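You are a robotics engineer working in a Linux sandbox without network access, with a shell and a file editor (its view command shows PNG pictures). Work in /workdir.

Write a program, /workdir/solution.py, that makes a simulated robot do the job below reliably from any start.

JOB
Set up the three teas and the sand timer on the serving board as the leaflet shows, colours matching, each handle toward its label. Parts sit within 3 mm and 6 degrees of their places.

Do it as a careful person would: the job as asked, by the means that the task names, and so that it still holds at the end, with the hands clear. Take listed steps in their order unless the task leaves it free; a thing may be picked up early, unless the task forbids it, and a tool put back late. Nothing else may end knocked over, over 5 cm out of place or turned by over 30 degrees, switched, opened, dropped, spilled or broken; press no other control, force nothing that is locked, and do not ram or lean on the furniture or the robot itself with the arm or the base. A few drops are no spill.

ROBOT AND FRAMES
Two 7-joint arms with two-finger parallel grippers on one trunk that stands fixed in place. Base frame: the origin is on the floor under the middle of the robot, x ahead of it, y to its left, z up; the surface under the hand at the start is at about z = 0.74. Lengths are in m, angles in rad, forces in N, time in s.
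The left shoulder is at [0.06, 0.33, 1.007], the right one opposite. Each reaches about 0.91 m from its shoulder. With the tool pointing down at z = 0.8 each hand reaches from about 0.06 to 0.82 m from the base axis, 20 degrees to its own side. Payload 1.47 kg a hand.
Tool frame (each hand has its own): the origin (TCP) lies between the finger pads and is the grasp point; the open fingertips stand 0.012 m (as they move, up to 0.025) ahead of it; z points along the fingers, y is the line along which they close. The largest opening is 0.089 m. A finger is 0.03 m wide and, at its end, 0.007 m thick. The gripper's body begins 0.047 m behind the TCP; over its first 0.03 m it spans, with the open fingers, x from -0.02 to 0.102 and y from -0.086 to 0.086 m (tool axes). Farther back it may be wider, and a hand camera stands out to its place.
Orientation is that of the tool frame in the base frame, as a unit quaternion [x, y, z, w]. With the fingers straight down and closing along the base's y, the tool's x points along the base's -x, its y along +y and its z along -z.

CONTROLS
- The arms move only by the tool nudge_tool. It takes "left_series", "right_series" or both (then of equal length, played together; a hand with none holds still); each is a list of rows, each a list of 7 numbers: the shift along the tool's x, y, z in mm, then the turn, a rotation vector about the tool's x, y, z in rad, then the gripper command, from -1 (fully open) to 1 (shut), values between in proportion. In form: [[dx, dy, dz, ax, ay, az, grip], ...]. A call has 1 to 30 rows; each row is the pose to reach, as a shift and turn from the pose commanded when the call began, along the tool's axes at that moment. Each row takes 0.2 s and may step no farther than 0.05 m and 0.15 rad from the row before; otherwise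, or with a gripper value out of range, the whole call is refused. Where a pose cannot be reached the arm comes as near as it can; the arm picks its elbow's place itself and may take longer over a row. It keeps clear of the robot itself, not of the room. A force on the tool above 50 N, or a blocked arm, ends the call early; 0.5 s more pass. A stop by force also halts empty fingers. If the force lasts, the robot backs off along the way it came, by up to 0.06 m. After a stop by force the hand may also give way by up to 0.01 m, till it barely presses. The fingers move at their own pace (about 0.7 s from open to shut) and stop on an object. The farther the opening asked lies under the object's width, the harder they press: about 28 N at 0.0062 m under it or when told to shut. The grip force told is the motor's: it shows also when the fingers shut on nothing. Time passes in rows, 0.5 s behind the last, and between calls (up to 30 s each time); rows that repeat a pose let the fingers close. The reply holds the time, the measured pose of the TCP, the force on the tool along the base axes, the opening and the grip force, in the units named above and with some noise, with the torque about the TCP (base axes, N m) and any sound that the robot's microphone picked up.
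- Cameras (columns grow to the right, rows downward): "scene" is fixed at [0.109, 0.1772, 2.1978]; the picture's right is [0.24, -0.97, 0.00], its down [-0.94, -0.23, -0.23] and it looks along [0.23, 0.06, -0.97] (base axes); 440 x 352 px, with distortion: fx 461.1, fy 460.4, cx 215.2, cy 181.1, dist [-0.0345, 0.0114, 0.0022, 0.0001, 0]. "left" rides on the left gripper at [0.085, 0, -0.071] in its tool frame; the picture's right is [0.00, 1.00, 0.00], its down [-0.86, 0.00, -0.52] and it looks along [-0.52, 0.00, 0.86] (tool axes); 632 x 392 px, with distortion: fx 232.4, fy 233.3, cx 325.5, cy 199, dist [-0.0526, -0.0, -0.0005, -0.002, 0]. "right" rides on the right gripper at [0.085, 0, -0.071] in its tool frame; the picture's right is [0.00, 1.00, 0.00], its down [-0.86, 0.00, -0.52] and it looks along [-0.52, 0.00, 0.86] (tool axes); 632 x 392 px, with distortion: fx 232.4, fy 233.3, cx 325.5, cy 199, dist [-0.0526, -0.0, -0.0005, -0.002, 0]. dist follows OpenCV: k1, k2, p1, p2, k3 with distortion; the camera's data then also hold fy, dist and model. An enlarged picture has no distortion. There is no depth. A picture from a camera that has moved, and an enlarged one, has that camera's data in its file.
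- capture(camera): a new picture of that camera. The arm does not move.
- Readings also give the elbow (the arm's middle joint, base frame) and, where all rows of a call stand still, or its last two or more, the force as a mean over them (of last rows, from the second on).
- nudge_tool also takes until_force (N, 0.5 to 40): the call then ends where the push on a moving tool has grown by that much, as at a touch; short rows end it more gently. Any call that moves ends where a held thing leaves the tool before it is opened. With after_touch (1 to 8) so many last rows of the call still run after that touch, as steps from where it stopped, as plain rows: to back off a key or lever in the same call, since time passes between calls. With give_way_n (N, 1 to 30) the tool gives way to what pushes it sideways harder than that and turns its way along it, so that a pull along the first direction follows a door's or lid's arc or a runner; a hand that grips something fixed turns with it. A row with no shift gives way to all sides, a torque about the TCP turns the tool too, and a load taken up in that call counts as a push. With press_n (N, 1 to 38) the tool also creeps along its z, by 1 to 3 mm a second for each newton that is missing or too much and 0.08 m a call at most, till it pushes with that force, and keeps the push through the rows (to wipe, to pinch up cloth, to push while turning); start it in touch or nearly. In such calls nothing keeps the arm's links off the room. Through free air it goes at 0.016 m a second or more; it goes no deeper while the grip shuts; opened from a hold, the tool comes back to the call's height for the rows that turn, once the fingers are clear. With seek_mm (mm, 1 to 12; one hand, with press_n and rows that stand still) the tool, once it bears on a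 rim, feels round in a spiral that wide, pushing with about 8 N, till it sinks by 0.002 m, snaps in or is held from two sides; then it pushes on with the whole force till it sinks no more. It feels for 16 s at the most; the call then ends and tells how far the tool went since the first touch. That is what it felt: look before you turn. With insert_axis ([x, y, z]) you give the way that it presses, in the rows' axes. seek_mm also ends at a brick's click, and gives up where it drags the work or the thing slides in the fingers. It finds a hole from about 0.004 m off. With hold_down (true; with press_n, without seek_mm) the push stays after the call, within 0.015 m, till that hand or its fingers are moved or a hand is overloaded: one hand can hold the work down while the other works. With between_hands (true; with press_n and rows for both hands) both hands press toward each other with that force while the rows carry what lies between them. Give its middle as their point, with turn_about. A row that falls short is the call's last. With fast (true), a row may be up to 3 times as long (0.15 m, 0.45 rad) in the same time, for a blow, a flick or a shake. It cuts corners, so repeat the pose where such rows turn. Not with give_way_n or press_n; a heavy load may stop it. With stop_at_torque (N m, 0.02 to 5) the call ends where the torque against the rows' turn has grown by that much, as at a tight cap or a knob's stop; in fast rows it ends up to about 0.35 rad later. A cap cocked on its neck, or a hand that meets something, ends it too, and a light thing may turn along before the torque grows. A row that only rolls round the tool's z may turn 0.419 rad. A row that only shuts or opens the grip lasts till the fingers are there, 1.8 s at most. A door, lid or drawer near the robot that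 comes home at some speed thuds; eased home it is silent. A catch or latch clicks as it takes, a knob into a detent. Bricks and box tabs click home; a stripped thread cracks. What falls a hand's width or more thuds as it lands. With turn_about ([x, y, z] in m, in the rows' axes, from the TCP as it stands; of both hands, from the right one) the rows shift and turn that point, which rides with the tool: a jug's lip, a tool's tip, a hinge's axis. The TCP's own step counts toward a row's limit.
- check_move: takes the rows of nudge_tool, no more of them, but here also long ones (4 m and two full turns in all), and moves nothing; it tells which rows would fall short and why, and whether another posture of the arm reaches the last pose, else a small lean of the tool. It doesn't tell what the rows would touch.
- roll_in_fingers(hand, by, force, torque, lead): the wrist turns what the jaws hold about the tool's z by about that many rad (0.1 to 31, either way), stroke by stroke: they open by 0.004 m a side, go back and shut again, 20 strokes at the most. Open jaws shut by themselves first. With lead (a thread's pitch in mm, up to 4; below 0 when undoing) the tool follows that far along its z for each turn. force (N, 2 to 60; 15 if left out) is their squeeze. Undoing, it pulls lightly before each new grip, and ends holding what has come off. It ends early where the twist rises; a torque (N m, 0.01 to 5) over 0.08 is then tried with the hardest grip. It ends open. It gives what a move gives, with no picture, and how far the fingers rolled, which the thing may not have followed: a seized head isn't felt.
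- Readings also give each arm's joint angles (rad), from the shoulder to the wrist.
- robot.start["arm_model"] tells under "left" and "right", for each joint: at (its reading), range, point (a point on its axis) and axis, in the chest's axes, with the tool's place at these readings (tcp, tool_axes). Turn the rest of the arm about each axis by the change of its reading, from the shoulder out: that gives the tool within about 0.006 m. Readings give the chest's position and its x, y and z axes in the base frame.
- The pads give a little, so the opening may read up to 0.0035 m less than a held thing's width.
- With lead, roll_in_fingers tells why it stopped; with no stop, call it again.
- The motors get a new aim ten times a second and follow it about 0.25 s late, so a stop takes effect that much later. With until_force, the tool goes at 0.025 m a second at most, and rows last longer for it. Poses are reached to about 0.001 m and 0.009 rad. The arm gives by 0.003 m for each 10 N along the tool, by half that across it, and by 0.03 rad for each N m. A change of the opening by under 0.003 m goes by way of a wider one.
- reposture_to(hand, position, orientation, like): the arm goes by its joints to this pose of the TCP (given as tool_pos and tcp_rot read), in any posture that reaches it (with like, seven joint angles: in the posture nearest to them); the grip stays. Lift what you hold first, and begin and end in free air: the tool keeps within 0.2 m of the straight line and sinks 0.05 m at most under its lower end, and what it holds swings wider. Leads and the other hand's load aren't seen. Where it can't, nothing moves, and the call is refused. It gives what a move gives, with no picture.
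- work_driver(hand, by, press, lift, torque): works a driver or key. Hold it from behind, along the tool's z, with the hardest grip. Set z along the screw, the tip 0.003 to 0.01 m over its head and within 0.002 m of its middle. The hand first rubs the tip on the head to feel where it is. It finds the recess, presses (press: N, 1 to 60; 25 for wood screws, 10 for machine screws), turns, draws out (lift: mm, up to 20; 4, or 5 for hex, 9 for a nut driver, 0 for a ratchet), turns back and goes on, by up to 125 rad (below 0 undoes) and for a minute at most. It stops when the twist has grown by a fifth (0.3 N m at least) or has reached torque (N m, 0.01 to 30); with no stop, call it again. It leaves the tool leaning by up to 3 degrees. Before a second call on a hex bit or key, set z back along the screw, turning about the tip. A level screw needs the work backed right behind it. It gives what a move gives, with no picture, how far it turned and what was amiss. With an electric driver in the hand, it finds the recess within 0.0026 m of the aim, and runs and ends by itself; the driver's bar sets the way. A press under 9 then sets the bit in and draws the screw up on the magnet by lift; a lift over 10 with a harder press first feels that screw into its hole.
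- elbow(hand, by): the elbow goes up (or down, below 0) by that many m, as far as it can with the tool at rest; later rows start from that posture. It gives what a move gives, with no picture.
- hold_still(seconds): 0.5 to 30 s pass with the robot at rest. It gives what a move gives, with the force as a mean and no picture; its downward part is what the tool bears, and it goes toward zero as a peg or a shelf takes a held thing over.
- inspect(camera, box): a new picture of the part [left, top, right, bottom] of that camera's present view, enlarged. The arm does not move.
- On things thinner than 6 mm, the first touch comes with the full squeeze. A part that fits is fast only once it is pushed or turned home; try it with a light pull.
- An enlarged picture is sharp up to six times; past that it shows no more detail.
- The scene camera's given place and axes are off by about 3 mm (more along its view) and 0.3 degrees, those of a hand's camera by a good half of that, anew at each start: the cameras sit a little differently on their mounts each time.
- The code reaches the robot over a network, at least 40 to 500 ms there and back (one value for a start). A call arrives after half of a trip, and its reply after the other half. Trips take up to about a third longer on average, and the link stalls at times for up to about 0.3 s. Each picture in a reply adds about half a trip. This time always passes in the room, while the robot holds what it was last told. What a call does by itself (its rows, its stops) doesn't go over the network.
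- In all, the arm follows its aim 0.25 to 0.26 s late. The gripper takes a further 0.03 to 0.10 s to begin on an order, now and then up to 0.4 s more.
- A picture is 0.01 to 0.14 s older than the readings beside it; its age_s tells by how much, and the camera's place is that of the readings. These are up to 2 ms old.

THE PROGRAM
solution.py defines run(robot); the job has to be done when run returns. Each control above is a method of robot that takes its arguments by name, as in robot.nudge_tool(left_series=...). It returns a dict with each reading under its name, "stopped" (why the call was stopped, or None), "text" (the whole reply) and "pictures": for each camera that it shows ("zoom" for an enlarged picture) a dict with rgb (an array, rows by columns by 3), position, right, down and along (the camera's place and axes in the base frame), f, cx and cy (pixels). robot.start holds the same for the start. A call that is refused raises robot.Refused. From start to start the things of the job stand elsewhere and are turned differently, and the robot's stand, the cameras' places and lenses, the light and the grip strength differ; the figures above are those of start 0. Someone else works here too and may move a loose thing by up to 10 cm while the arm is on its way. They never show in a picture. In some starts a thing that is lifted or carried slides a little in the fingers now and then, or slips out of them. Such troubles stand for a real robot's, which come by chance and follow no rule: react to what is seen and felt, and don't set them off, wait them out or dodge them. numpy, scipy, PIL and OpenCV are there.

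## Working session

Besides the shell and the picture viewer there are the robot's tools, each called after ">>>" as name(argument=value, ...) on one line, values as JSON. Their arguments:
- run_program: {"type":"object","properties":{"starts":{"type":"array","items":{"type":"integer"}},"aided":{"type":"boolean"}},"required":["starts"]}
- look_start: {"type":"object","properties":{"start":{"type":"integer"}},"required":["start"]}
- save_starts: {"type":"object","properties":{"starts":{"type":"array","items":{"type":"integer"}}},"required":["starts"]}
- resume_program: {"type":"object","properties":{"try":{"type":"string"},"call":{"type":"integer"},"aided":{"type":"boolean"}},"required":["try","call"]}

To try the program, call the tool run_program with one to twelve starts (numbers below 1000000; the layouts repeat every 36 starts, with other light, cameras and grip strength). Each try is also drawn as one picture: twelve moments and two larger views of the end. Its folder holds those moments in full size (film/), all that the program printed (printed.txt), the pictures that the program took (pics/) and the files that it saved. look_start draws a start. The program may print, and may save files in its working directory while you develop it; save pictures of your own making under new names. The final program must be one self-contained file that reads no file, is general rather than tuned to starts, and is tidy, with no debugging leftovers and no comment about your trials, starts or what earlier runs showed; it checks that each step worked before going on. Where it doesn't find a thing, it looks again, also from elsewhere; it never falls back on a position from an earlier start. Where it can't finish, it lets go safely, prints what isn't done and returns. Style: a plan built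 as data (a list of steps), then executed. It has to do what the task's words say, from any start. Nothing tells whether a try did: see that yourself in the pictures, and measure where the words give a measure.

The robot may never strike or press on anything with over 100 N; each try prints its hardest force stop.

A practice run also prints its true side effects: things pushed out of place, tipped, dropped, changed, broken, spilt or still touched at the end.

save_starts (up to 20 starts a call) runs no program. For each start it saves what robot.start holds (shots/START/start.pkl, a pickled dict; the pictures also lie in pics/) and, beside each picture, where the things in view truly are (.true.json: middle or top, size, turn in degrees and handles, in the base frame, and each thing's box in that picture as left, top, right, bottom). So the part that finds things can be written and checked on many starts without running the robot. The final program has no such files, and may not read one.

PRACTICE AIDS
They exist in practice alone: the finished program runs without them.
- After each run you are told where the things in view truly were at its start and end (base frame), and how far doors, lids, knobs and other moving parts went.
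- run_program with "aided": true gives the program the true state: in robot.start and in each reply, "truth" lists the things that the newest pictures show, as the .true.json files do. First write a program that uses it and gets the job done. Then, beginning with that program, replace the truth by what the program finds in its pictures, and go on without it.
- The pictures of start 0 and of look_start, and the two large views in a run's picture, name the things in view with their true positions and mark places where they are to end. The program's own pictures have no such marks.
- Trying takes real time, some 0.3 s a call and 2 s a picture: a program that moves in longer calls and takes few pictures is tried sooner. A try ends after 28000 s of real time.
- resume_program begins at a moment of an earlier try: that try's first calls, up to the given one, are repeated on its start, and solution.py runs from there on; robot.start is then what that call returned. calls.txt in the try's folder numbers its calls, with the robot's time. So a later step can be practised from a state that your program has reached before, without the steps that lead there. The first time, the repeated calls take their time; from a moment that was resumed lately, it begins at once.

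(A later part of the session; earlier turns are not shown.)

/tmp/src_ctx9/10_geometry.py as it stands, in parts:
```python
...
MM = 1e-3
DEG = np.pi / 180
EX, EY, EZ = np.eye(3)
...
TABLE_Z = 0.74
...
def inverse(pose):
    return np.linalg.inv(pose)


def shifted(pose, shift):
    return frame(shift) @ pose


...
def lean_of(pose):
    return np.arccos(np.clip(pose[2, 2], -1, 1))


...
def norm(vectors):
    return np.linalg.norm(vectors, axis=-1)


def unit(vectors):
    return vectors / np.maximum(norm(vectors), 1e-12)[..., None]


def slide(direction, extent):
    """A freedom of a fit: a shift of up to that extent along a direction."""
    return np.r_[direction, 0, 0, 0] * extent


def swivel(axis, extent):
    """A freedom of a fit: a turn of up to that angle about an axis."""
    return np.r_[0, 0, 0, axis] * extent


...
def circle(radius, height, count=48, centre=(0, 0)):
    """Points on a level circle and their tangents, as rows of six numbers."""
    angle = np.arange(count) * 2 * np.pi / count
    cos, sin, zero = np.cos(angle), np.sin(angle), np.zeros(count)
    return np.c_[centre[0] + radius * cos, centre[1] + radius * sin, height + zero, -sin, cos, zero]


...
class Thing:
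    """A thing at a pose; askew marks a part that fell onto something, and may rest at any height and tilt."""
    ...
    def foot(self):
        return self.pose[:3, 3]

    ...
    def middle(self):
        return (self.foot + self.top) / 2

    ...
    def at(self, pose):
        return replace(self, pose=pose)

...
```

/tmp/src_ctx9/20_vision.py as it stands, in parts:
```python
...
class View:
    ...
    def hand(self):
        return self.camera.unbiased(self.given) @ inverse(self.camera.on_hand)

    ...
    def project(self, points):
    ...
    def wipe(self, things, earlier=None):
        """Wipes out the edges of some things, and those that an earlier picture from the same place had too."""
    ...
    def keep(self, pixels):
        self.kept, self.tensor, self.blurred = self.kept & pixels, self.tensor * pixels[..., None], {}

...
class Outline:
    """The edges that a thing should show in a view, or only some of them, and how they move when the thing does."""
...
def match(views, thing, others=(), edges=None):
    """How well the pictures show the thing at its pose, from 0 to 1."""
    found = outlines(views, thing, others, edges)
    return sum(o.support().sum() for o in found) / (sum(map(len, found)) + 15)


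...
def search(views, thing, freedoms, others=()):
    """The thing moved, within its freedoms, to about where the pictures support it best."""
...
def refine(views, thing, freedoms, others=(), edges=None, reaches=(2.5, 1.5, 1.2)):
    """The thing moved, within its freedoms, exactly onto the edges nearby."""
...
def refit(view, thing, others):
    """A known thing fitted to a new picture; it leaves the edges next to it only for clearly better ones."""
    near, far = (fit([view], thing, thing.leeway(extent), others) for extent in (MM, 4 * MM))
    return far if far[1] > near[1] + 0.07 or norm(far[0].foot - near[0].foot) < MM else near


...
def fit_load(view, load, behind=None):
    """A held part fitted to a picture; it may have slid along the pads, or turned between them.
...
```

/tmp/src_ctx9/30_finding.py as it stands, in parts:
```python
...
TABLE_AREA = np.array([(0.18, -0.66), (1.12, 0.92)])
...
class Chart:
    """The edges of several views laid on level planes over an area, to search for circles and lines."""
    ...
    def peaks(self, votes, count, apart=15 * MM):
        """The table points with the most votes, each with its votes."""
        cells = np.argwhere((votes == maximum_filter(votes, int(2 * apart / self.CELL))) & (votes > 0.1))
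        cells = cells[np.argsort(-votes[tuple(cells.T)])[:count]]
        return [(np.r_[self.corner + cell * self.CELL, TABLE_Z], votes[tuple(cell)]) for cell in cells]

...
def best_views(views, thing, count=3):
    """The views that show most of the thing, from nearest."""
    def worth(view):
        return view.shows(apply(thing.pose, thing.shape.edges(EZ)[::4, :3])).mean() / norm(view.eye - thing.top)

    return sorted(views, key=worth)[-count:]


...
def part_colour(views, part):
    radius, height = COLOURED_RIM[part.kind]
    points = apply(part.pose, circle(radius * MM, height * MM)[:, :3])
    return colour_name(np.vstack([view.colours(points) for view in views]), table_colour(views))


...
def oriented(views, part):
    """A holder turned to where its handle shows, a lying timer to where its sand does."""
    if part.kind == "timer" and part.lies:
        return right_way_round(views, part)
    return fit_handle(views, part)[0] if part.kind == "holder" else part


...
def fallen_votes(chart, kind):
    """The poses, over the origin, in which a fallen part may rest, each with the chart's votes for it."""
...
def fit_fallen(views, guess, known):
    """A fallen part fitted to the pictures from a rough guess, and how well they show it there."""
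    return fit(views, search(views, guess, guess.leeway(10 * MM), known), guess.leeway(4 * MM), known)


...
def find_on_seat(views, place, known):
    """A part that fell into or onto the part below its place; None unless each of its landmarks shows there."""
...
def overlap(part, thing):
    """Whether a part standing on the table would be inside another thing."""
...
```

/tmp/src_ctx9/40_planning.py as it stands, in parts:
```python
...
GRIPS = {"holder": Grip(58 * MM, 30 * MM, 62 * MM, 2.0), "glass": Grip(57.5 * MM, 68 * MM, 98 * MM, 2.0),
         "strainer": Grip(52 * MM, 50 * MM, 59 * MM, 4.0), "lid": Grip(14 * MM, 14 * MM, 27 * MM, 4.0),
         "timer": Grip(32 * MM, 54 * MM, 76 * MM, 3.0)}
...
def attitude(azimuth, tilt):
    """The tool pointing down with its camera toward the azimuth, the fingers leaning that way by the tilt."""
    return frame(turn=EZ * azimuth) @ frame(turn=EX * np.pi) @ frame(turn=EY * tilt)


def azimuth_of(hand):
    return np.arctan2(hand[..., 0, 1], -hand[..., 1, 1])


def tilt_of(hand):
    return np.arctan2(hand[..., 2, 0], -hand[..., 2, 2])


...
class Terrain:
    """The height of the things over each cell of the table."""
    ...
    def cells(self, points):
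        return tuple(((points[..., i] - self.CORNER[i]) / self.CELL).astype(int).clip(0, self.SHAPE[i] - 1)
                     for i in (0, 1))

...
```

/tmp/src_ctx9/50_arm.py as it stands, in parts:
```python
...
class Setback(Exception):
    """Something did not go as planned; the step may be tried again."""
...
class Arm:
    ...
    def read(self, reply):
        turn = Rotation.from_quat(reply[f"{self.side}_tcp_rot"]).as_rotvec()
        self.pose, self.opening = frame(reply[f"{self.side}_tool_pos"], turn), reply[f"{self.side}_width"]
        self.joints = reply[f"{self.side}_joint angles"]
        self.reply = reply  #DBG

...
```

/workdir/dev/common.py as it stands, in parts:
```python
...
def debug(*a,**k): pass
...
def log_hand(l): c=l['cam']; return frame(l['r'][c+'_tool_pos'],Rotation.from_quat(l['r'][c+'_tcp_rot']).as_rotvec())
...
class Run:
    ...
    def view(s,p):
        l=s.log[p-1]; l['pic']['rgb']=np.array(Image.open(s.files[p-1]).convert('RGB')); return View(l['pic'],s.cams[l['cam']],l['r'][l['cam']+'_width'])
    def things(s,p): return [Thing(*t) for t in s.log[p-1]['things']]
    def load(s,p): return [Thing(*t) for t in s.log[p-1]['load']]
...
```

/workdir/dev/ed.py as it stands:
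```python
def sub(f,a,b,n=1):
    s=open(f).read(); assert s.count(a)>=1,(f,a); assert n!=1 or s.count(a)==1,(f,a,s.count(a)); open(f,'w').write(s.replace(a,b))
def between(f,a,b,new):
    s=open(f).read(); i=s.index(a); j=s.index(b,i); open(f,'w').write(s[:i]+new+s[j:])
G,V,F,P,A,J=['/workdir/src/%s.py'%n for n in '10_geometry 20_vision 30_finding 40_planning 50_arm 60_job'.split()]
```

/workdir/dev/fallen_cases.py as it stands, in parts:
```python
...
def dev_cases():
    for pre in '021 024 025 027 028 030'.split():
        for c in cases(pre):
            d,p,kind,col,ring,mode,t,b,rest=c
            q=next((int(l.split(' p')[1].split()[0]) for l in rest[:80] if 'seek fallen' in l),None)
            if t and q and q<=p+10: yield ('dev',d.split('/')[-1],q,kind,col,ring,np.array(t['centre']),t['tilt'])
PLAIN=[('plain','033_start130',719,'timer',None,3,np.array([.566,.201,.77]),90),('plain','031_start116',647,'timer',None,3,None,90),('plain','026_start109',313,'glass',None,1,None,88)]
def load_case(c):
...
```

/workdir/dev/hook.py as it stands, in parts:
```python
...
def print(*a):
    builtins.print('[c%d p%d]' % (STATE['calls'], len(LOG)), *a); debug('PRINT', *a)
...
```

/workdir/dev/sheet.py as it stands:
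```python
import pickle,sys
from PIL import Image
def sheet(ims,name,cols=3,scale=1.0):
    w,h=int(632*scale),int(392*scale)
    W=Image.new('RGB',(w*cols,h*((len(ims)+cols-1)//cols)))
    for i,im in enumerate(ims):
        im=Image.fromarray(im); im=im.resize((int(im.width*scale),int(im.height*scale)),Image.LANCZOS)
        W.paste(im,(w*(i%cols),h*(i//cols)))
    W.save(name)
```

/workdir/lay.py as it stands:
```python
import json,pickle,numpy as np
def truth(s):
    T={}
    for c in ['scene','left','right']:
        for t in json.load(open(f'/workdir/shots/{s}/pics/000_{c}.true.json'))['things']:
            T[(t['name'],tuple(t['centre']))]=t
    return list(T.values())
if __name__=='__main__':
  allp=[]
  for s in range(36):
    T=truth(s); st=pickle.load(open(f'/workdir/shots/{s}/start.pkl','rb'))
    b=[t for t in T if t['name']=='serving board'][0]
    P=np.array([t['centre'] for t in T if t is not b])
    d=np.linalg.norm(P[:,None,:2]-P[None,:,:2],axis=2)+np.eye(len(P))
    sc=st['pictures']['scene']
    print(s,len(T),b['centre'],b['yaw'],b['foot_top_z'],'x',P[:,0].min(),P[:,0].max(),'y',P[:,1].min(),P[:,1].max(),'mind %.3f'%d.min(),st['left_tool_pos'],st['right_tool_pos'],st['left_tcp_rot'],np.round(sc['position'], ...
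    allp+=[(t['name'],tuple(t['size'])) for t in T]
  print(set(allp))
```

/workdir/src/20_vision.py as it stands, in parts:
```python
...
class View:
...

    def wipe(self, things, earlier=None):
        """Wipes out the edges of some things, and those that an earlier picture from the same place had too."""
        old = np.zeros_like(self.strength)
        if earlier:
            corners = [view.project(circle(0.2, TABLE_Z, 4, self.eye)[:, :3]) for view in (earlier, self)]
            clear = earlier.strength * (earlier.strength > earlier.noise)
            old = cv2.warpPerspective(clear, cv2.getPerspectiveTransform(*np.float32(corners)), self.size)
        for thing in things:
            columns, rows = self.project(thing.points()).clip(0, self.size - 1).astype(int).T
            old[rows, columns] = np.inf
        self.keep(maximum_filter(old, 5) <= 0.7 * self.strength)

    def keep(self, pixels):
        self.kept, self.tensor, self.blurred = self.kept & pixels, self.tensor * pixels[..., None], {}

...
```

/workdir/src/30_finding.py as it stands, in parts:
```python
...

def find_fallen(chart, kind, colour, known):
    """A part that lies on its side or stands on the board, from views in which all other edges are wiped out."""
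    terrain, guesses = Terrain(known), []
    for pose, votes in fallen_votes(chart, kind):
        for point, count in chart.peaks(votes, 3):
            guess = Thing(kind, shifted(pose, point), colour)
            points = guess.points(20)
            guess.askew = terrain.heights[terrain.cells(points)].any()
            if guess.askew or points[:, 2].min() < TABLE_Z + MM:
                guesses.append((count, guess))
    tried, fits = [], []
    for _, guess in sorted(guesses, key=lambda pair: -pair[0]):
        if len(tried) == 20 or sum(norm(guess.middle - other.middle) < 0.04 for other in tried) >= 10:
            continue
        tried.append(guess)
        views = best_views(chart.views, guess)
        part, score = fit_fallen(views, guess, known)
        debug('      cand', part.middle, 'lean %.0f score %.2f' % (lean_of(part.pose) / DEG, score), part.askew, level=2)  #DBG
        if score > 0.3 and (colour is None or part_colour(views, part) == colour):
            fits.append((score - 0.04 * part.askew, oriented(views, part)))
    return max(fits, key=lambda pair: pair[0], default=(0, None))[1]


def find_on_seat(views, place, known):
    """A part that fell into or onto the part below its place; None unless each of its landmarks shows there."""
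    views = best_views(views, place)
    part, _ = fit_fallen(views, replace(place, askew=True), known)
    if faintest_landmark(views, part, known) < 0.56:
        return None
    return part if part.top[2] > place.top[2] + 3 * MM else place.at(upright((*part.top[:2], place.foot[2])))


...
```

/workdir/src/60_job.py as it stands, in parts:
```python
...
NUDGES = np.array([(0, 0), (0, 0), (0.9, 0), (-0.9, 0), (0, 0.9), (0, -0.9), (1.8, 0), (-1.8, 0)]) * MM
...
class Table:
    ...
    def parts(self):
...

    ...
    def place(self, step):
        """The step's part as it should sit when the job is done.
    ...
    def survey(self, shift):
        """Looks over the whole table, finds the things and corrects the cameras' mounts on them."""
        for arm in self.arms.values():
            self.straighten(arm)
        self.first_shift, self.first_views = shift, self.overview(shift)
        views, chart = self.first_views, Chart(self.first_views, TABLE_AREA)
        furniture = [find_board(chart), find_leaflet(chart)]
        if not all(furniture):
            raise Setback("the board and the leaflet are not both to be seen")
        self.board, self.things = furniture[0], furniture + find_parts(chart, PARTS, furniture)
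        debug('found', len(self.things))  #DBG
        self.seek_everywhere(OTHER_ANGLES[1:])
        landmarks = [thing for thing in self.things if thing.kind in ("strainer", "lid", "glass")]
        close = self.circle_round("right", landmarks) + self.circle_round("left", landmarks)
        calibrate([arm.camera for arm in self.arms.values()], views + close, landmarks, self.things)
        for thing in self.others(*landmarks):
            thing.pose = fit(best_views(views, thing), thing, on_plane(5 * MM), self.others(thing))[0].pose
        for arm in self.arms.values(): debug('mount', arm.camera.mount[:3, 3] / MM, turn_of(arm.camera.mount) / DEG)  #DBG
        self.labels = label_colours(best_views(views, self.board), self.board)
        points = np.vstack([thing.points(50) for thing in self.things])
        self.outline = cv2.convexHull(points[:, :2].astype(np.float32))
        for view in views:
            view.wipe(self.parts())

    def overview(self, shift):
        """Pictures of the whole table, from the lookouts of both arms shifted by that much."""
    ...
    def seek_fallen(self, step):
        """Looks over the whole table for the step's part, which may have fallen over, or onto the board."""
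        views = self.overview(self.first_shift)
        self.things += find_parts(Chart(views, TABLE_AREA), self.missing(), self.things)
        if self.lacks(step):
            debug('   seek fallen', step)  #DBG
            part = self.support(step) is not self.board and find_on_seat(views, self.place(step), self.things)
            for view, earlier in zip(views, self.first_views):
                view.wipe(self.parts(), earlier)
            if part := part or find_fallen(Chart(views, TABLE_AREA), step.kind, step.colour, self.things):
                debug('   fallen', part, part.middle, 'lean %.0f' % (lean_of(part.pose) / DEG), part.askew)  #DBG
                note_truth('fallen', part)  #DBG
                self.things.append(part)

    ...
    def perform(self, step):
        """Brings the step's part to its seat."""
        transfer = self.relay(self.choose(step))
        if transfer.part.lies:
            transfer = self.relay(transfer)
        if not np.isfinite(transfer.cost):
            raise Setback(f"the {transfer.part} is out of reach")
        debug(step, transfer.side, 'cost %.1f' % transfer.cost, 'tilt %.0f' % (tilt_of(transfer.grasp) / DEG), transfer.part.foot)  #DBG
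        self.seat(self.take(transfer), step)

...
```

```bash
cd /workdir && sed -n 140,320p src/40_planning.py; cat dev/t59.py; ls /tmp/t59.pkl
```

```text
        hand = shifted(hand, -outward * max(stretch_of(hand, side) - WRIST_REACH, 0))
    return hand


def body_points(hands, side, skin):
    """The skin carried by each tool pose, and the underside of the forearm."""
    wrists = wrist_of(hands, side)
    back = unit(SHOULDERS[side] - wrists)
    axes = np.stack([back, unit(np.cross(EZ, back)), np.broadcast_to(EZ, back.shape)], axis=1)
    along, across = grid((-0.05, -0.05), (0.3, 0.05), 0.02).T
    forearm = np.c_[along, across, -np.sqrt(0.055 ** 2 - across ** 2)] @ axes + wrists[:, None]
    carried = skin @ hands[:, :3, :3].swapaxes(1, 2) + hands[:, None, :3, 3]
    return np.concatenate([carried, forearm], axis=1, dtype=np.float32)


class Terrain:
    """The height of the things over each cell of the table."""
    CELL = 2 * MM
    CORNER, SHAPE = (0.1, -0.75), (530, 880)

    def __init__(self, things):
        self.heights, self.widened = np.zeros(self.SHAPE, np.float32), {}
        for thing in things:
            points = thing.points()
            np.maximum.at(self.heights, self.cells(points), points[:, 2].astype(np.float32))

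    def cells(self, points):
        return tuple(((points[..., i] - self.CORNER[i]) / self.CELL).astype(int).clip(0, self.SHAPE[i] - 1)
                     for i in (0, 1))

    def intrusion(self, points, margin):
        """How far each set of points has to rise to keep that margin from all things, and clear of the table."""
        if margin not in self.widened:
            disc = cv2.getStructuringElement(cv2.MORPH_ELLIPSE, (2 * round(margin / self.CELL) + 1,) * 2)
            self.widened[margin] = np.maximum(cv2.dilate(self.heights, disc) + margin, TABLE_Z + TABLE_MARGIN)
        return (self.widened[margin][self.cells(points)] - points[..., 2]).max(axis=-1)

    def room(self, points):
        """The distance from points on the table to the nearest thing."""
        free = (self.heights == 0).astype(np.uint8)
        return cv2.distanceTransform(free, cv2.DIST_L2, 5)[self.cells(points)] * self.CELL


def hover_rise(hands, side, skin, terrain):
    """How far tool poses have to rise before they may move sideways."""
    points = body_points(hands, side, skin)
    return np.maximum(terrain.intrusion(points, ROUTE_MARGIN), CRUISE_Z - points[..., 2].min(axis=1)).clip(0)


def stance_costs(hands, side, part, grip, things):
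    """What it costs to hold a part, where it stands or is to stand, from each of the tool poses."""
    terrain = Terrain([thing for thing in things if not shares_axis(thing, part)])
    costs = np.where(closes_level(hands), strain_of(hands, side), np.inf)
    usable = np.flatnonzero(np.isfinite(costs))
    if len(usable):
        points = body_points(hands[usable], side, hand_skin(grip.width, grip.approach))
        intrusions = {margin: terrain.intrusion(points, margin) for margin in CLOSENESS_COSTS}
        lowest = part.points(40)
        rise = max(Terrain(things).intrusion(lowest, ROUTE_MARGIN) + 10 * MM, CRUISE_Z - lowest[:, 2].min())
        raised = hands[usable].copy()
        raised[:, 2, 3] += np.maximum(intrusions[ROUTE_MARGIN], rise)
        costs[usable] = np.maximum(costs[usable], strain_of(raised, side))
        for margin, cost in CLOSENESS_COSTS.items():
            costs[usable[intrusions[margin] > 0]] += cost
    return costs


def shares_axis(thing, part):
    return thing.kind in GRIPS and norm((thing.foot - part.foot)[:2]) < 15 * MM


def grasp_table(side, part, grip, things):
    """The grasps of a part by tilt and azimuth, as tool poses in its frame, and their costs.

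    On a lying part the pads are set higher, as far as needed to keep them off what it lies on or against.
    """
    turns, tilts = np.array([upright((0, 0, 0), azimuth) for azimuth in AZIMUTHS]), np.multiply(grip.tilts, DEG)
    hands = (part.pose @ np.array([turns @ grasp_in_part(grip, tilt) for tilt in tilts])).reshape(-1, 4, 4)
    lifts, level = np.zeros(len(hands)), closes_level(hands)
    if part.lies:
        points = body_points(hands[level], side, hand_skin(grip.width))
        lifts[level] = (Terrain(things).intrusion(points, 4 * MM) + MM).clip(0, 17 * MM)
    hands[:, 2, 3] += lifts
    costs = (stance_costs(hands, side, part, grip, things) + (lifts / MM - 13).clip(0)).reshape(len(tilts), -1)
    if part.kind == "holder":
        beside_handle = np.abs(np.cos(AZIMUTHS))
        costs += np.where(beside_handle < 0.65, 0.6 * beside_handle ** 2, np.inf)
    return (inverse(part.pose) @ hands).reshape(*costs.shape, 4, 4), costs + grip.tilt_cost / 2 * tilts[:, None] ** 2


@dataclass
class Transfer:
    """One arm takes a part with a grasp (a tool pose in the part's frame) and sets it down at a goal."""
    cost: float
    side: str = None
    part: Thing = None
    grip: Grip = None
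    grasp: np.ndarray = None
    goal: Thing = None


def cheapest(transfers):
    return min(transfers, key=lambda transfer: transfer.cost)


def plan_transfer(part, goal, things):
    """The cheapest way for either arm to bring a part to the goal; a holder keeps to the goal's yaw."""
    others, transfers = [thing for thing in things if thing is not part], []
    for side, grip in itertools.product(SHOULDERS, LYING_GRIPS[part.kind] if part.lies else [GRIPS[part.kind]]):
        grasps, costs = grasp_table(side, part, grip, others)
        if np.isfinite(costs).any():
            setting = grasp_table(side, goal, grip, others)[1]
            costs += setting if part.kind == "holder" else setting.min(axis=1, keepdims=True)
        best = np.unravel_index(np.argmin(costs), costs.shape)
        transfers.append(Transfer(costs[best], side, part, grip, grasps[best], goal))
    return cheapest(transfers)


def free_spots(things, table, near, count=4):
    """Roomy places, close to all the given points and well inside the convex outline of what is known to be table."""
    spots = np.array([(*spot, TABLE_Z) for spot in grid(*TABLE_AREA, 0.015)
                      if cv2.pointPolygonTest(table, tuple(spot), True) > 0.06])
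    room = Terrain(things).room(spots)
    far = np.max([norm((spots - point)[:, :2]) for point in near], axis=0)
    worth = np.where(room > 0.045, np.minimum(room, 0.085) - (far - 0.62).clip(0) - 0.02 * far, -np.inf)
    chosen = []
    while len(chosen) < count and np.isfinite(worth.max()):
        chosen.append(spots[np.argmax(worth)])
        worth[norm(spots - chosen[-1]) < 0.05] = -np.inf
    return chosen


def stops(part, spots, things):
    """The part put down at the spots, clear of the things: first so that it stands, then, if it lies, on its side.

    A part that rests upside down is let go a little over the table; a lid is turned only so far that it tips upright.
    """
    spots = np.reshape(spots, (-1, 3)) + EZ * 14 * MM * (lean_of(part.pose) > 120 * DEG)
    poses = [upright(spot, yaw) for spot in spots for yaw in np.arange(8 if part.kind == "holder" else 1) * 45 * DEG]
    if part.lies:
        leans = (50 * DEG, None) if part.kind == "lid" else (None,)
        poses += [lying(part.kind, spot, heading, lean) for lean in leans for spot in spots for heading in HEADINGS]
    terrain = Terrain(things)
    return [stop for stop in map(part.at, poses) if terrain.intrusion(stop.points(7) + EZ * 6 * MM, 10 * MM) <= 0]


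def plan_relay(part, goal, things, table):
    """The cheapest way to bring a part to a free spot from which it can go on to the goal.

    A lying part that can't be stood up from where it lies is laid down at a spot where it can.
    """
    others, best = [thing for thing in things if thing is not part], Transfer(np.inf)
    ends = [min(SHOULDERS.values(), key=lambda shoulder: norm(shoulder - end.foot)) for end in (part, goal)]
    for stop in stops(part, free_spots(others, table, ends + [SHOULDERS["left"]]), others):
        extra = RELAY_COST * (4 if stop.lies else 1)
        if extra < best.cost and (first := plan_transfer(part, stop, things)).cost + extra < best.cost:
            rest = stop.at(resting(stop, TABLE_Z))
            onward = stops(rest, (*rest.middle[:2], TABLE_Z), []) if rest.lies else [goal]
            first.cost += extra + min(plan_transfer(rest, end, others).cost for end in onward if not end.lies)
            best = cheapest([best, first])
    return best


def plan_route(side, start, goal, skin, terrain):
    """Tool poses that lead from one hovering pose to another, rising over what lies between; None if none do."""
    ends = np.array([polar(start, side), polar(goal, side)])
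    shares = np.linspace(0, 1, 41)
    for lift in np.arange(0, 0.3, 0.015):
        raised = ends + (0, 0, lift, 0, 0)
        corners = np.vstack([ends[0], raised, ends[1]])
        figures = np.transpose([np.interp(shares, (0, 0.1, 0.9, 1), column) for column in corners.T])
        route = np.array([from_polar(side, *row) for row in figures])
        across = route[4:-4]
        if bend_of(across, side).min() > 0.6 * LEAST_BEND and \
                terrain.intrusion(body_points(across, side, skin), ROUTE_MARGIN - 2 * MM).max() <= 0:
            return [*route[1:-1], goal]
    return None
from common import *
import re
from multiprocessing import Pool
NAMES = {'holder': 'glass holder', 'glass': 'tea glass', 'timer': 'sand timer'}
def fit_load2(view, load):
    closing = view.hand[:3, 1]
    expected = len(Outline(view, load))
    def freedoms(along, sinking, pitching):
        return [slide(unit(np.cross(closing, EZ)), along), slide(closing, MM), slide(EZ, sinking), swivel(closing, pitching)]
    def fitted(guess, searched):
        found = refine([view], search([view], guess, searched), slight, reaches=(4, 3, 2, 1.5, 1.2))
        return found, match([view], found) * min((len(Outline(view, found)) + 15) / (0.9 * expected + 15), 1)
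    def credit(found, score):
        return score - 0.05 - 0.01 * lean_of(found.pose @ inverse(load.pose)) / DEG
    slight = freedoms(2 * MM, MM, DEG)
    kept = fitted(load, slight[:2])
    if kept[1] > 0.72: return kept
    guesses = [load.at(shifted(load.pose, -EZ * sunk * MM)) for sunk in range(-4, 33, 4)]
    slid = max((fitted(guess, freedoms(5 * MM, 3 * MM, 7 * DEG)) for guess in guesses), key=lambda pair: credit(*pair))
    return slid if credit(*slid) > kept[1] else kept
def work(d):
    out=[]
    try: R=Run(d)
    except Exception: return out
    L=open(R.dir+'/debug.txt').read().split('\n'); lastg=False
    for i,l in enumerate(L):
        if 'gripped' in l: lastg=True
        m=re.match(r'\[c\d+ p(\d+) .*  in hand w',l)
        if not m: continue
        first,lastg=lastg,False
        p=int(m.group(1))
        if not R.log[p-1]['truth'] or not R.load(p): continue
        load=R.load(p)[0]
        if load.lies: continue
        v=R.view(p); load=load.at(v.hand@inverse(log_hand(R.log[p-1]))@load.pose)
        name=NAMES.get(load.kind) or f"{load.colour} strainer"+(' lid' if load.kind=='lid' else '')
        T=[t for t in R.truth(p) if t['name']==name]
        if not T: continue
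        cen=lambda x:apply(x.pose,[0,-.0153*(x.kind=='holder'),x.shape.height/2])
        t=min(T,key=lambda t:norm(t['centre']-cen(load)))
        TT=R.things(p); below=FITS[load.kind].below; S=[x for x in TT if x.kind==below]
        if not S: continue
        S=min(S,key=lambda x:norm((x.foot-load.foot)[:2]))
        over=not first and (norm((S.foot-load.foot)[:2])<.01 if below!='board' else overlap(load,S))
        slid=norm(t['centre']-cen(load))>2*MM
        if not (over or slid or load.kind=='timer'): continue
        row=dict(d=d,p=p,kind=load.kind,over=over,tilt=tilt_of(v.hand)/DEG,prior=(cen(load)-t['centre'])/MM,ttilt=t['tilt'])
        w=v.without(S) if over else v
        for k,(f,vv) in dict(old=(fit_load,v),wipe=(fit_load,w),both=(fit_load2,w)).items():
            if k=='wipe' and not over: row[k]=row['old']; continue
            n,sc=f(vv,load); row[k]=((cen(n)-t['centre'])/MM,lean_of(n.pose)/DEG,sc,(n.foot-load.foot)/MM)
        out.append(row)
    return out
if __name__=='__main__':
    ds=[os.path.basename(d) for d in sorted(glob.glob('/workdir/runs/0[123]*')) if os.path.exists(d+'/log.pkl') and os.path.basename(d)[:3] in ('016','017','024','027','028','030')]
    print(len(ds)); pickle.dump(sum(Pool(2).map(work,ds,1),[]),open('/tmp/t59.pkl','wb'))
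/tmp/t59.pkl
```

```bash
cd /workdir/dev && cat > t74.py <<'EOF'
from common import *
A=[a for a in pickle.load(open('/tmp/t59.pkl','rb')) if a['kind']=='timer']
np.set_printoptions(precision=1)
print(len(A))
for a in A: print(a['d'],a['p'],int(a['over']),'t%.0f'%a['tilt'],a['prior'],a['ttilt'],'%s %.1f %.2f'%a['wipe'][:3])
EOF
python t74.py | awk 'NR==1 || $NF<0.62' | head -70; python t74.py | awk 'NR>1{print $NF}' | sort -n | awk '{a[NR]=$1} END{print a[int(NR*.1)],a[int(NR*.25)],a[int(NR*.5)],a[int(NR*.75)],a[int(NR*.9)]}'; python t63.py
```

```text
130
016_start10 98 1 t-5 [0.2 0.1 0.5] 0 [0.3 0.  0.5] 0.3 0.48
016_start12 100 1 t1 [-0.3 -0.2  0.6] 0 [-0.2 -0.3  0.6] 0.1 0.42
016_start12 101 1 t1 [ 0.4 -0.   0.1] 0 [0.4 0.1 0. ] 0.1 0.43
016_start16 99 1 t25 [-0.2  0.2  0.2] 1 [-0.2  0.3  0.3] 0.1 0.46
016_start20 97 1 t15 [ 0.4 -0.5 -0.4] 1 [ 0.3 -0.5 -0.4] 0.1 0.49
016_start22 91 0 t-0 [0.1 0.7 0.3] 0 [ 0.2 -0.   0.7] 0.1 0.57
016_start22 93 1 t-0 [-0.1 -0.4 -0.2] 0 [ 0.1 -0.4 -0.2] 0.2 0.41
016_start32 96 0 t-5 [-0.  -0.1  0.1] 0 [-0.1  0.   0.2] 0.1 0.58
016_start32 98 1 t-5 [-0.4  0.5  0.2] 0 [-0.3  0.3  0.3] 0.1 0.42
016_start5 92 0 t-0 [ 0.2  0.6 -0.4] 1 [-0.4  0.2 -0.4] 0.1 0.59
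016_start5 94 1 t-0 [-0.4  0.4 -0.2] 1 [ 0.2  0.4 -0.2] 0.2 0.46
016_start8 97 0 t30 [ 0.9 -1.  -0.3] 1 [ 1.1 -1.   0.1] 0.1 0.48
016_start8 99 1 t30 [ 0.2 -0.3 -0.2] 1 [ 0.2 -0.3 -0.1] 0.3 0.45
017_start38 103 0 t-0 [-0.2  0.   0.4] 0 [-0.  -0.1  0.5] 0.0 0.58
017_start38 105 1 t-0 [ 0.4 -0.   0.6] 0 [ 0.1 -0.2  0.6] 0.1 0.47
017_start39 91 0 t-0 [-0.7 -0.7  0.1] 1 [-0.   0.3  0.3] 0.3 0.57
017_start39 93 1 t0 [-0.5  0.6  0.3] 1 [-1.   0.4  0.3] 0.2 0.44
017_start43 92 0 t0 [-0.3  0.2  0.1] 0 [-0.3  0.   0.3] 0.1 0.55
017_start43 94 1 t-0 [-0.3 -0.  -0.2] 0 [-0.3 -0.  -0.2] 0.1 0.48
017_start47 93 1 t0 [-0.1  0.3  0.5] 0 [0.  0.1 0.6] 0.0 0.42
017_start47 94 1 t0 [0.3 0.1 0.1] 0 [0.2 0.3 0.1] 0.3 0.42
017_start50 97 0 t-5 [-0.4  0.6 -0.1] 0 [-0.2 -0.   0.2] 0.0 0.61
017_start50 99 1 t-5 [0.2 0.  0.5] 0 [ 0.5 -0.   0.5] 0.2 0.41
017_start51 93 1 t-5 [ 0.3 -0.5 -0.3] 0 [ 0.2 -0.5 -0.4] 0.3 0.46
017_start51 94 1 t-5 [ 0.5 -0.5  0.2] 1 [ 0.2  0.1 -0. ] 0.4 0.47
017_start54 104 1 t0 [ 0.5 -0.5  0.3] 0 [ 0.6 -0.6  0.4] 0.1 0.44
017_start55 93 1 t20 [ 0.3 -0.5  0.2] 0 [ 0.4 -0.5  0.2] 0.2 0.45
017_start57 94 1 t0 [-0.4  0.3 -0.3] 0 [-0.5  0.3 -0.3] 0.2 0.46
017_start59 99 1 t15 [-0.2  0.   0.2] 0 [-0.1  0.1  0.2] 0.1 0.51
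017_start60 102 0 t0 [-0.5  0.4 -0.2] 0 [-0.6  0.5 -0. ] 0.1 0.55
017_start60 104 1 t0 [ 0.5 -0.3  0.4] 0 [ 0.3 -0.5  0.3] 0.1 0.48
017_start60 105 1 t0 [-0.7 -0.2 -0.3] 0 [-0.8 -0.  -0.3] 0.2 0.47
017_start61 94 0 t-0 [-0.8  0.6  0.5] 1 [-0.6  1.2  0.7] 0.3 0.50
017_start61 96 1 t-0 [-0.3 -0.5  0.5] 1 [-0.1 -0.3  0.6] 0.3 0.41
024_start36 96 1 t-5 [0.3 0.9 0.4] 1 [0.4 0.7 0.4] 0.3 0.44
024_start37 98 0 t0 [-0.5  0.5  0.6] 0 [-0.6  0.6  0.6] 0.1 0.56
024_start37 100 1 t0 [ 0.2 -0.   0.3] 0 [ 0.1 -0.1  0.4] 0.1 0.47
024_start37 101 1 t0 [ 0.4 -0.1  0.2] 0 [0.3 0.  0.2] 0.3 0.46
024_start37 102 1 t0 [ 0.1 -0.1 -0.3] 1 [ 0.   0.  -0.3] 0.2 0.46
024_start37 103 1 t0 [-0.2 -0.2 -0.4] 1 [-0.4  0.2 -0.5] 0.6 0.45
024_start37 104 1 t1 [-0.5 -0.2  0.1] 0 [-0.5 -0.   0.1] 0.3 0.45
024_start42 115 0 t0 [-0.7  0.   0.5] 1 [-0.   0.7  0.6] 0.3 0.53
024_start42 117 1 t-0 [-0.1 -0.4  0.4] 1 [ 0.1 -0.2  0.5] 0.2 0.35
024_start53 108 1 t20 [ 0.1 -0.5 -0. ] 0 [ 0.2 -0.5 -0. ] 0.1 0.43
024_start66 99 1 t0 [-0.   0.2 -0.2] 0 [ 0.1  0.3 -0.2] 0.1 0.50
024_start66 100 1 t-0 [ 0.2  0.3 -0. ] 0 [ 0.2  0.5 -0.1] 0.4 0.50
024_start67 100 1 t-5 [-0.  -0.4  0.4] 0 [ 0.  -0.3  0.4] 0.2 0.45
024_start70 101 1 t-5 [-0.3  0.3 -0.4] 1 [-0.6  0.3 -0.4] 0.3 0.42
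024_start71 95 0 t0 [-0.5  0.4  0.4] 0 [-0.5  0.3  0.4] 0.1 0.58
024_start71 97 1 t0 [ 0.1 -0.2  0.2] 0 [ 0.2 -0.2  0.2] 0.0 0.51
027_start103 99 0 t-0 [-0.8  0.4  0. ] 0 [-0.7  0.5  0.1] 0.5 0.61
027_start103 106 1 t0 [-0.4  0.2  0. ] 180 [-0.3 -0.   0.1] 0.3 0.49
027_start107 98 0 t-0 [ 0.1  0.1 -0.5] 0 [ 0.3  0.1 -0.2] 0.1 0.58
027_start107 100 1 t0 [ 0.7  0.2 -0.1] 0 [ 0.7  0.3 -0.1] 0.1 0.44
027_start109 98 0 t-0 [-0.4  0.4  0. ] 0 [-0.6  0.4  0.2] 0.1 0.60
027_start109 100 1 t0 [-0.6  0.2 -0.3] 0 [-0.5  0.1 -0.3] 0.2 0.50
027_start109 101 1 t-0 [-0.2  0.1 -0.1] 0 [-0.2  0.1 -0.1] 0.3 0.51
027_start109 102 1 t0 [-0.2  0.3  0.7] 0 [-0.2  0.3  0.7] 0.2 0.50
027_start109 103 1 t0 [-0.3 -0.1  0.1] 0 [-0.2 -0.   0.1] 0.2 0.51
027_start109 104 1 t0 [ 0.2 -0.3  0.2] 1 [0.  0.2 0.1] 0.6 0.48
027_start109 105 1 t1 [-0.4  0.1  0.4] 0 [-0.3  0.2  0.5] 0.3 0.49
027_start109 106 1 t1 [ 0.4 -0.1  0.4] 0 [ 0.4 -0.1  0.5] 0.3 0.50
027_start109 107 1 t1 [0.4 0.4 0.1] 0 [0.4 0.4 0.2] 0.1 0.49
027_start109 109 0 t1 [1.1 0.4 0.1] 1 [ 0.3  0.4 -0. ] 1.0 0.53
027_start109 112 0 t-0 [-0.1 -0.3 -0.3] 0 [-0.3 -0.5  0.2] 0.1 0.53
027_start109 114 1 t-0 [-0.1  0.4  0.4] 0 [0.  0.4 0.4] 0.0 0.45
028_start42 130 0 t-5 [-0.4 -0.5 -0.6] 0 [-0.6 -0.3 -0.4] 0.1 0.56
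028_start42 145 0 t-35 [-0.4 -2.6  1.4] 5 [-1.8 -2.  -1. ] 0.5 0.19
028_start42 148 0 t-5 [-0.4 -0.3 -0.2] 1 [-0.5  0.5 -0. ] 0.2 0.49
0.42 0.45 0.50 0.62 0.68
[0.4238 0.2056 0.74  ] 0.7143891584440578
[0.6274 0.2791 0.74  ] 0.6476975469688101 -85.38063596242685 ring [0.6548 0.1378 0.74  ]
594 before 0.26 after 0.56 foot [ 0.4 -0.6 79.4] | free 0.58 foot [ 0.6 -0.7 78.9] top [ 1.  -0.1  2.9] ring [0.6548 0.1378] 0.00
597 before 0.16 after 0.46 foot [-7.3 -2.5 91.1] | free 0.52 foot [-4.1 -4.6 90.2] top [-7.2 -3.2 14.3] ring [0.6548 0.1378] 0.67
601 before 0.11 after 0.29 foot [ 2.8  0.1 79.5] | free 0.55 foot [ 0.1 -4.3 80.1] top [1.3 0.1 4.3] ring [0.6548 0.1376] 0.60
605 before 0.22 after 0.27 foot [ 2.1 -0.7 79.6] | free 0.54 foot [-0.1 -4.3 80. ] top [1.5 0.1 4.2] ring [0.655  0.1379] 0.62
609 before 0.29 after 0.29 foot [ 2.7 -0.3 79.5] | free 0.54 foot [-0.4 -4.1 80.2] top [1.2 0.1 4.4] ring [0.655  0.1377] 0.60
614 before 0.09 after 0.26 foot [ 5.5  0.  79.6] | free 0.51 foot [14.8 -3.2 78.6] top [6.  0.7 3.2] ring [0.655  0.1376] 0.59
618 before 0.41 after 0.42 foot [ 6.5  0.4 79.7] | free 0.58 foot [ 7.3 -3.1 79.3] top [5.3 0.5 3.4] ring [0.6548 0.138 ] 0.61
622 before 0.41 after 0.42 foot [ 7.3  0.5 79.6] | free 0.54 foot [ 7.9 -2.7 78.5] top [6.1 0.6 2.6] ring [0.6551 0.138 ] 0.61
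626 before 0.39 after 0.48 foot [ 6.8 -0.7 79.5] | free 0.55 foot [ 7.  -2.2 79.2] top [5.6 0.4 3.2] ring [0.6553 0.1381] 0.63
630 before 0.40 after 0.42 foot [ 6.7 -0.  79.4] | free 0.56 foot [ 8.3 -3.8 80. ] top [ 4.5 -0.   4.2] ring [0.6552 0.1382] 0.60
640 before 0.24 after 0.24 foot [ 7.  -0.3 79.4] | free 0.63 foot [-1.  -5.  81.9] top [3.  0.3 6.2] ring [0.6548 0.1378] 0.00
```

```bash
cd /workdir && grep -n "timer on ring" -A60 runs/027_start109/debug.txt | grep -v "moved\|truth" | cut -c1-170 | head -70; for d in runs/0[123]*; do [ -f $d/debug.txt ] && awk -v d=$d '/timer on ring 4 (left|right)/{on=1} on&&/entry err/{n++} END{if(n>1) printf "%s:%d ",d,n; else if(n==1) printf "1 "}' $d/debug.txt; done
```

```text
238:[c449 p95 t732] timer on ring 4 left cost 0.0 tilt 0 [ 0.402 -0.086  0.74 ]
242-[c458 p97 t747]    gripped 0.0316 pose err [-0.24  0.18  0.38]
243-[c460 p98 t750]    in hand w 0.0316 [-0.18 -0.15  0.15] pitch -0.1 0.60
247-[c467 p100 t759]    in hand w 0.0316 [0.19 0.06 0.06] pitch 0.1 0.60
250-[c468 p100 t763]    entry err [-0.06  0.23  9.81]
251-[c469 p100 t764]    touch [ 0.44 -0.37  8.31] stop
252-[c471 p101 t766]    in hand w 0.0316 [-0.01  0.01  0.03] pitch -0.0 0.61
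255-[c472 p101 t769]    entry err [-0.89  0.73 10.34]
256-[c473 p101 t771]    touch [-0.49  0.63  8.34] stop
257-[c475 p102 t772]    in hand w 0.0316 [ 0.04 -0.02  0.02] pitch 0.0 0.60
260-[c476 p102 t776]    entry err [-0.22 -0.31 10.06]
261-[c477 p102 t777]    touch [ 0.37 -0.39  8.26] stop
262-[c479 p103 t779]    in hand w 0.0316 [-0.07  0.02 -0.01] pitch -0.0 0.61
265-[c480 p103 t782]    entry err [ 0.23  0.02 10.24]
266-[c481 p103 t784]    touch [-0.1   0.31  6.94] stop
267-[c483 p104 t786]    in hand w 0.0316 [-0.885  0.009 -0.089] pitch -0.6 0.59
270-[c484 p104 t789]    entry err [ 0.06  0.2  10.15]
271-[c485 p104 t791]    touch [-0.14  0.1   8.15] stop
272-[c487 p105 t792]    in hand w 0.0316 [-0.19  0.01  0.02] pitch -0.2 0.60
275-[c488 p105 t796]    entry err [ 0.04  0.1  10.28]
276-[c489 p105 t798]    touch [ 0.36 -0.39  8.18] stop
277-[c491 p106 t799]    in hand w 0.0316 [-0.03 -0.01  0.05] pitch -0.1 0.60
280-[c492 p106 t803]    entry err [-0.25  1.04  9.93]
281-[c493 p106 t805]    touch [-0.06  0.5   8.33] stop
282-[c495 p107 t806]    in hand w 0.0316 [ 0.07 -0.01  0.02] pitch 0.0 0.61
285-[c496 p107 t810]    entry err [-0.01 -0.3  10.15]
286-[c497 p107 t812]    touch [-0.22 -0.24  6.55] stop
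287:[c497 p107 t812] PRINT timer on ring 4: the timer does not go in
288-[c505 p109 t822]    in hand w 0.0316 [-1.66 -0.03  0.04] pitch -1.3 0.53
290-[c507 p109 t832]    entry err [-0.06  0.08 12.09]
291-[c509 p109 t836]    touch [ 0.34 -0.02  0.09] stop
292:[c514 p109 t847] timer on ring 4 left cost 0.0 tilt 0 [0.374 0.279 0.74 ]
296-[c525 p111 t863]    gripped 0.0316 pose err [ 0.04  0.33 -0.22]
297-[c527 p112 t866]    in hand w 0.0316 [-0.22 -0.22  0.4 ] pitch -0.1 0.53
301-[c536 p114 t879]    in hand w 0.0316 [0.19 0.04 0.05] pitch 0.0 0.57
304-[c537 p114 t883]    entry err [0.29 0.33 9.75]
305-[c539 p114 t887]    touch [-0.01  0.13  0.25] stop
307-[c543 p115 t892]    seated True vs ring [-0.36  0.47  0.  ] turn 0.0
309-[c551 p117 t900]      final timer [ 0.42 -2.14  0.  ] 0.68
310-[c551 p117 t900]      final pink lid [ 0.56 -0.13  0.  ] 0.88
311-[c551 p117 t900]      final green lid [ 1.39 -0.03  0.  ] 0.88
312-[c551 p117 t900]      final black lid [ 0.77 -0.99  0.  ] 0.76
313-[c551 p117 t900]    seek board [0.611 0.151 0.74 ] []
314-[c558 p117 t912] cpu 136.86129492700002
runs/011_start0:2 runs/012_start1:5 1 runs/012_start34:3 1 1 1 1 1 1 1 runs/016_start12:2 1 1 1 1 1 1 1 1 1 runs/017_start47:2 1 runs/017_start51:2 1 1 1 1 runs/017_start60:2 1 1 1 1 runs/024_start37:5 1 1 runs/024_start66:2 1 runs/024_start70:2 1 runs/025_start40:2 runs/025_start45:3 1 runs/025_start48:3 1 1 runs/027_start109:10 runs/028_start42:2 1 1 1 1 runs/030_start58:3 runs/030_start66:4 runs/030_start69:3 runs/030_start71:4 
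```

```bash
cd /workdir/dev && cat > t75.py <<'EOF'
from common import *
import re
from multiprocessing import Pool
def work(d):
    out=[]
    try: R=Run(d)
    except Exception: return out
    L=open(R.dir+'/debug.txt').read().split('\n'); k=0
    for i,l in enumerate(L):
        if 'gripped' in l: k=0
        m=re.match(r'\[c\d+ p(\d+) .*  in hand w',l)
        if not m: continue
        p=int(m.group(1))
        if not R.load(p) or R.load(p)[0].kind!='timer' or R.load(p)[0].lies: continue
        load=R.load(p)[0]; v=R.view(p); load=load.at(v.hand@inverse(log_hand(R.log[p-1]))@load.pose)
        board=[x for x in R.things(p) if x.kind=='board'][0]
        if not overlap(load,board) or load.foot[2]>.8: continue
        T=[x for x in L[i+1:i+12] if ' p%d '%p in x and 'touch' in x]
        if not T: continue
        gap=np.array(re.search(r'touch \[(.*?)\]',T[-1]).group(1).split(),float)
        nudge=attitude(azimuth_of(v.hand),0)[:3,:2]@NUDGES[k%8]/MM; k+=1
        pickle.dump(0,open('/dev/null','wb'))
        out.append(dict(d=d,p=p,k=k,pose=load.pose,board=board.pose,off=(gap+nudge)[:2],went=gap[2]<2.5,tilt=tilt_of(v.hand)/DEG))
    return out
ds=[os.path.basename(d) for d in sorted(glob.glob('/workdir/runs/0[123]*')) if os.path.exists(d+'/log.pkl') and os.path.basename(d)[:3] >='016']
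A=sum(Pool(2).map(work,ds,1),[]); pickle.dump(A,open('/tmp/t75.pkl','wb')); print(len(A),sum(a['went'] for a in A))
EOF
OMP_NUM_THREADS=1 python t75.py
cat > t76.py <<'EOF'
from common import *
from multiprocessing import Pool
A=pickle.load(open('/tmp/t75.pkl','rb'))
def work(a):
    R=Run(a['d']); v=R.view(a['p']); load=Thing('timer',a['pose']); board=Thing('board',a['board'])
    old,sc=fit_load(v,load,board); cl=v.hand[:3,1]; ax=unit(np.cross(cl,EZ))
    b2,_=refit(v,board,[old])
    fr=[slide(ax,2*MM),slide(cl,MM),slide(EZ,MM),swivel(cl,DEG),swivel(ax,2*DEG)]
    new=refine([v],old,fr,reaches=(4,3,2,1.5,1.2))
    loc=np.c_[ax,cl]
    return a,a['off']@loc[:2],(new.foot-old.foot)@loc/MM,sc,match([v],new)
out=Pool(2).map(work,A,1); np.set_printoptions(precision=1)
for a,off,dn,sc,s2 in out:
    if not a['went'] or a['k']>1: print(a['d'],a['p'],a['k'],'IN ' if a['went'] else 'no ',off,dn,'%.1f -> %.1f'%(norm(off),norm(off+dn)),'%.2f %.2f'%(sc,s2))
for w in (True,False):
    B=[o for o in out if o[0]['went']==w]; print(w,len(B),'old',np.percentile([norm(o[1]) for o in B],[25,50,75,90]).round(2).tolist(),'new',np.percentile([norm(o[1]+o[2]) for o in B],[25,50,75,90]).round(2).tolist(),'mean dn',np.mean([o[2] for o in B],0).round(2).tolist(),np.std([o[2] for o in B],0).round(2).tolist())
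EOF
OMP_NUM_THREADS=1 python t76.py
```

```text
65 46
016_start12 100 1 no  [-0.4 -0.4] [-0.   0.1] 0.6 -> 0.6 0.52 0.52
016_start12 101 2 IN  [ 0.4 -0.3] [0.  0.1] 0.5 -> 0.5 0.53 0.53
017_start47 93 1 no  [0.2 0.6] [-0. -0.] 0.6 -> 0.6 0.52 0.51
017_start47 94 2 IN  [-0.6 -0.1] [ 0.1 -0. ] 0.6 -> 0.5 0.51 0.51
017_start51 93 1 no  [ 0.3 -0. ] [ 0. -0.] 0.3 -> 0.3 0.56 0.56
017_start51 94 2 IN  [0.1 0.3] [ 0.1 -0. ] 0.3 -> 0.3 0.57 0.58
017_start60 104 1 no  [ 0.2 -0.4] [-0.  -0.2] 0.4 -> 0.6 0.56 0.60
017_start60 105 2 IN  [-0.5 -0.5] [ 0.  -0.1] 0.7 -> 0.8 0.56 0.57
024_start37 100 1 no  [-0.2  0.4] [-0.  -0.2] 0.5 -> 0.3 0.56 0.58
024_start37 101 2 no  [-0.1  0.4] [-0.  -0.4] 0.4 -> 0.1 0.55 0.59
024_start37 102 3 no  [-0.8 -0.3] [-0.  -0.3] 0.9 -> 1.0 0.56 0.60
024_start37 103 4 no  [0.6 0.5] [ 0.2 -0.3] 0.8 -> 0.8 0.53 0.57
024_start37 104 5 IN  [0.2 0.6] [ 0.  -0.4] 0.7 -> 0.3 0.56 0.60
024_start66 99 1 no  [-0.7 -0.5] [-0.1  0.1] 0.9 -> 0.9 0.59 0.59
024_start66 100 2 IN  [0.3 0.2] [0.  0.1] 0.4 -> 0.5 0.60 0.60
027_start109 100 1 no  [-0.5 -0.3] [-0.  0.] 0.6 -> 0.6 0.60 0.60
027_start109 101 2 no  [0.8 0.3] [-0.  0.] 0.8 -> 0.8 0.61 0.61
027_start109 102 3 no  [-1.4 -0.2] [-0.   0.1] 1.4 -> 1.4 0.60 0.60
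027_start109 103 4 no  [ 1.2 -0. ] [-0.  0.] 1.2 -> 1.2 0.61 0.61
027_start109 104 5 no  [0.1 1. ] [0.1 0.1] 1.0 -> 1.1 0.59 0.59
027_start109 105 6 no  [-0.5 -1.1] [-0.   0.1] 1.2 -> 1.1 0.61 0.60
027_start109 106 7 no  [-1.3 -0.1] [-0. -0.] 1.3 -> 1.3 0.61 0.60
027_start109 107 8 no  [1.6 0.3] [-0. -0.] 1.7 -> 1.7 0.61 0.61
030_start66 165 1 no  [-0.1 -0.3] [-0.  -0.1] 0.3 -> 0.4 0.62 0.63
030_start66 166 2 IN  [0.1 0. ] [ 0.  -0.1] 0.1 -> 0.2 0.62 0.62
030_start71 176 1 no  [-0.7 -0.2] [-0. -0.] 0.8 -> 0.8 0.50 0.50
030_start71 177 2 IN  [-0.2 -0.1] [ 0. -0.] 0.2 -> 0.2 0.52 0.53
True 46 old [0.28, 0.49, 0.57, 0.69] new [0.32, 0.47, 0.59, 0.76] mean dn [-0.02, -0.01] [0.06, 0.26]
False 19 old [0.54, 0.79, 1.11, 1.33] new [0.57, 0.8, 1.14, 1.35] mean dn [-0.01, -0.05] [0.05, 0.14]
```

```bash
cd /workdir && cp -r src /tmp/src_ctx10 && cd dev && cat > e80.py <<'EOF'
from ed import *
between(V,'    def wipe(self, things, earlier=None):','    def keep(self, pixels):','''    def wipe(self, things):
        """Wipes out the edges of some things."""
        covered = np.zeros_like(self.kept)
        for thing in things:
            columns, rows = self.project(thing.points()).clip(0, self.size - 1).astype(int).T
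            covered[rows, columns] = True
        self.keep(~maximum_filter(covered, 5))

    def since(self, earlier):
        """The same view with those edges wiped out that an earlier picture from the same place had too."""
        corners = [view.project(circle(0.2, TABLE_Z, 4, self.eye)[:, :3]) for view in (earlier, self)]
        clear = earlier.strength * (earlier.strength > earlier.noise)
        old = cv2.warpPerspective(clear, cv2.getPerspectiveTransform(*np.float32(corners)), self.size)
        view = copy.copy(self)
        view.keep(maximum_filter(old, 5) <= 0.7 * self.strength)
        return view

''')
between(F,'def find_fallen(chart, kind, colour, known):','def find_on_seat(','''def fallen_guesses(chart, kind, colour, known):
    """The likeliest rough poses of a fallen part, no more than a few of them at any one place."""
    terrain, guesses, chosen = Terrain(known), [], []
    for pose, votes in fallen_votes(chart, kind):
        for point, count in chart.peaks(votes, 3):
            guess = Thing(kind, shifted(pose, point), colour)
            points = guess.points(20)
            guess.askew = terrain.heights[terrain.cells(points)].any()
            if guess.askew or points[:, 2].min() < TABLE_Z + MM:
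                guesses.append((count, guess))
    for _, guess in sorted(guesses, key=lambda pair: -pair[0]):
        if sum(norm(guess.middle - other.middle) < 0.04 for other in chosen) < 12:
            chosen.append(guess)
    return chosen[:40]


def find_fallen(views, earlier, kind, colour, known):
    """A part that lies on its side or stands on the board: where the views show its outline and earlier ones didn't."""
    chart, fits = Chart([view.since(old) for view, old in zip(views, earlier)], TABLE_AREA), []
    for guess in fallen_guesses(chart, kind, colour, known):
        near = best_views(chart.views, guess)
        part, _ = fit_fallen(near, guess, known)
        now, before = (match(best_views(series, part), part, known) for series in (views, earlier))
        shown = sum(Outline(view, part, known).share for view in near)
        debug('      cand', part.middle, 'lean %.0f gain %.2f' % (lean_of(part.pose) / DEG, now - before), part.askew, level=2)  #DBG
        if now - before > 0.3 and shown > 1 and (colour is None or part_colour(near, part) == colour):
            fits.append((now - before - 0.04 * part.askew, oriented(near, part)))
    return max(fits, key=lambda pair: pair[0], default=(0, None))[1]


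''')
sub(J,'''            for view, earlier in zip(views, self.first_views):
                view.wipe(self.parts(), earlier)
            if part := part or find_fallen(Chart(views, TABLE_AREA), step.kind, step.colour, self.things):
''','''            for view in views:
                view.wipe(self.parts())
            if part := part or find_fallen(views, self.first_views, step.kind, step.colour, self.things):
''')
sub(J,'''        if not np.isfinite(transfer.cost):
            raise Setback(f"the {transfer.part} is out of reach")''','''        if not np.isfinite(transfer.cost):
            self.things.remove(transfer.part)
            raise Setback(f"the {transfer.part} is out of reach")''')
EOF
python e80.py && cat > t77.py <<'EOF'
from fallen_cases import *
from multiprocessing import Pool
def work(c):
    how,d,q,kind,col,ring,centre,tilt=c
    first,now,known=load_case(c); t0=time.time()
    for v in now: v.wipe([x for x in known if x.kind in GRIPS])
    p=find_fallen(now,first,kind,col,known)
    return '%s %d %s %s: %s %.0fs'%(d,q,kind,tilt,p and ('err %s lean %.0f askew %d %s'%(centre is not None and (norm(p.middle-centre)/MM).round(),lean_of(p.pose)/DEG,p.askew,p.middle.round(3))),time.time()-t0)
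C=[c for c in list(dev_cases())+PLAIN if c[6] is None or c[6][2]<.8]
for r in Pool(2).map(work,sorted(C,key=lambda c:c[3]),1): print(r)
EOF
OMP_NUM_THREADS=1 timeout 560 python t77.py
```

```text
(no output)
```

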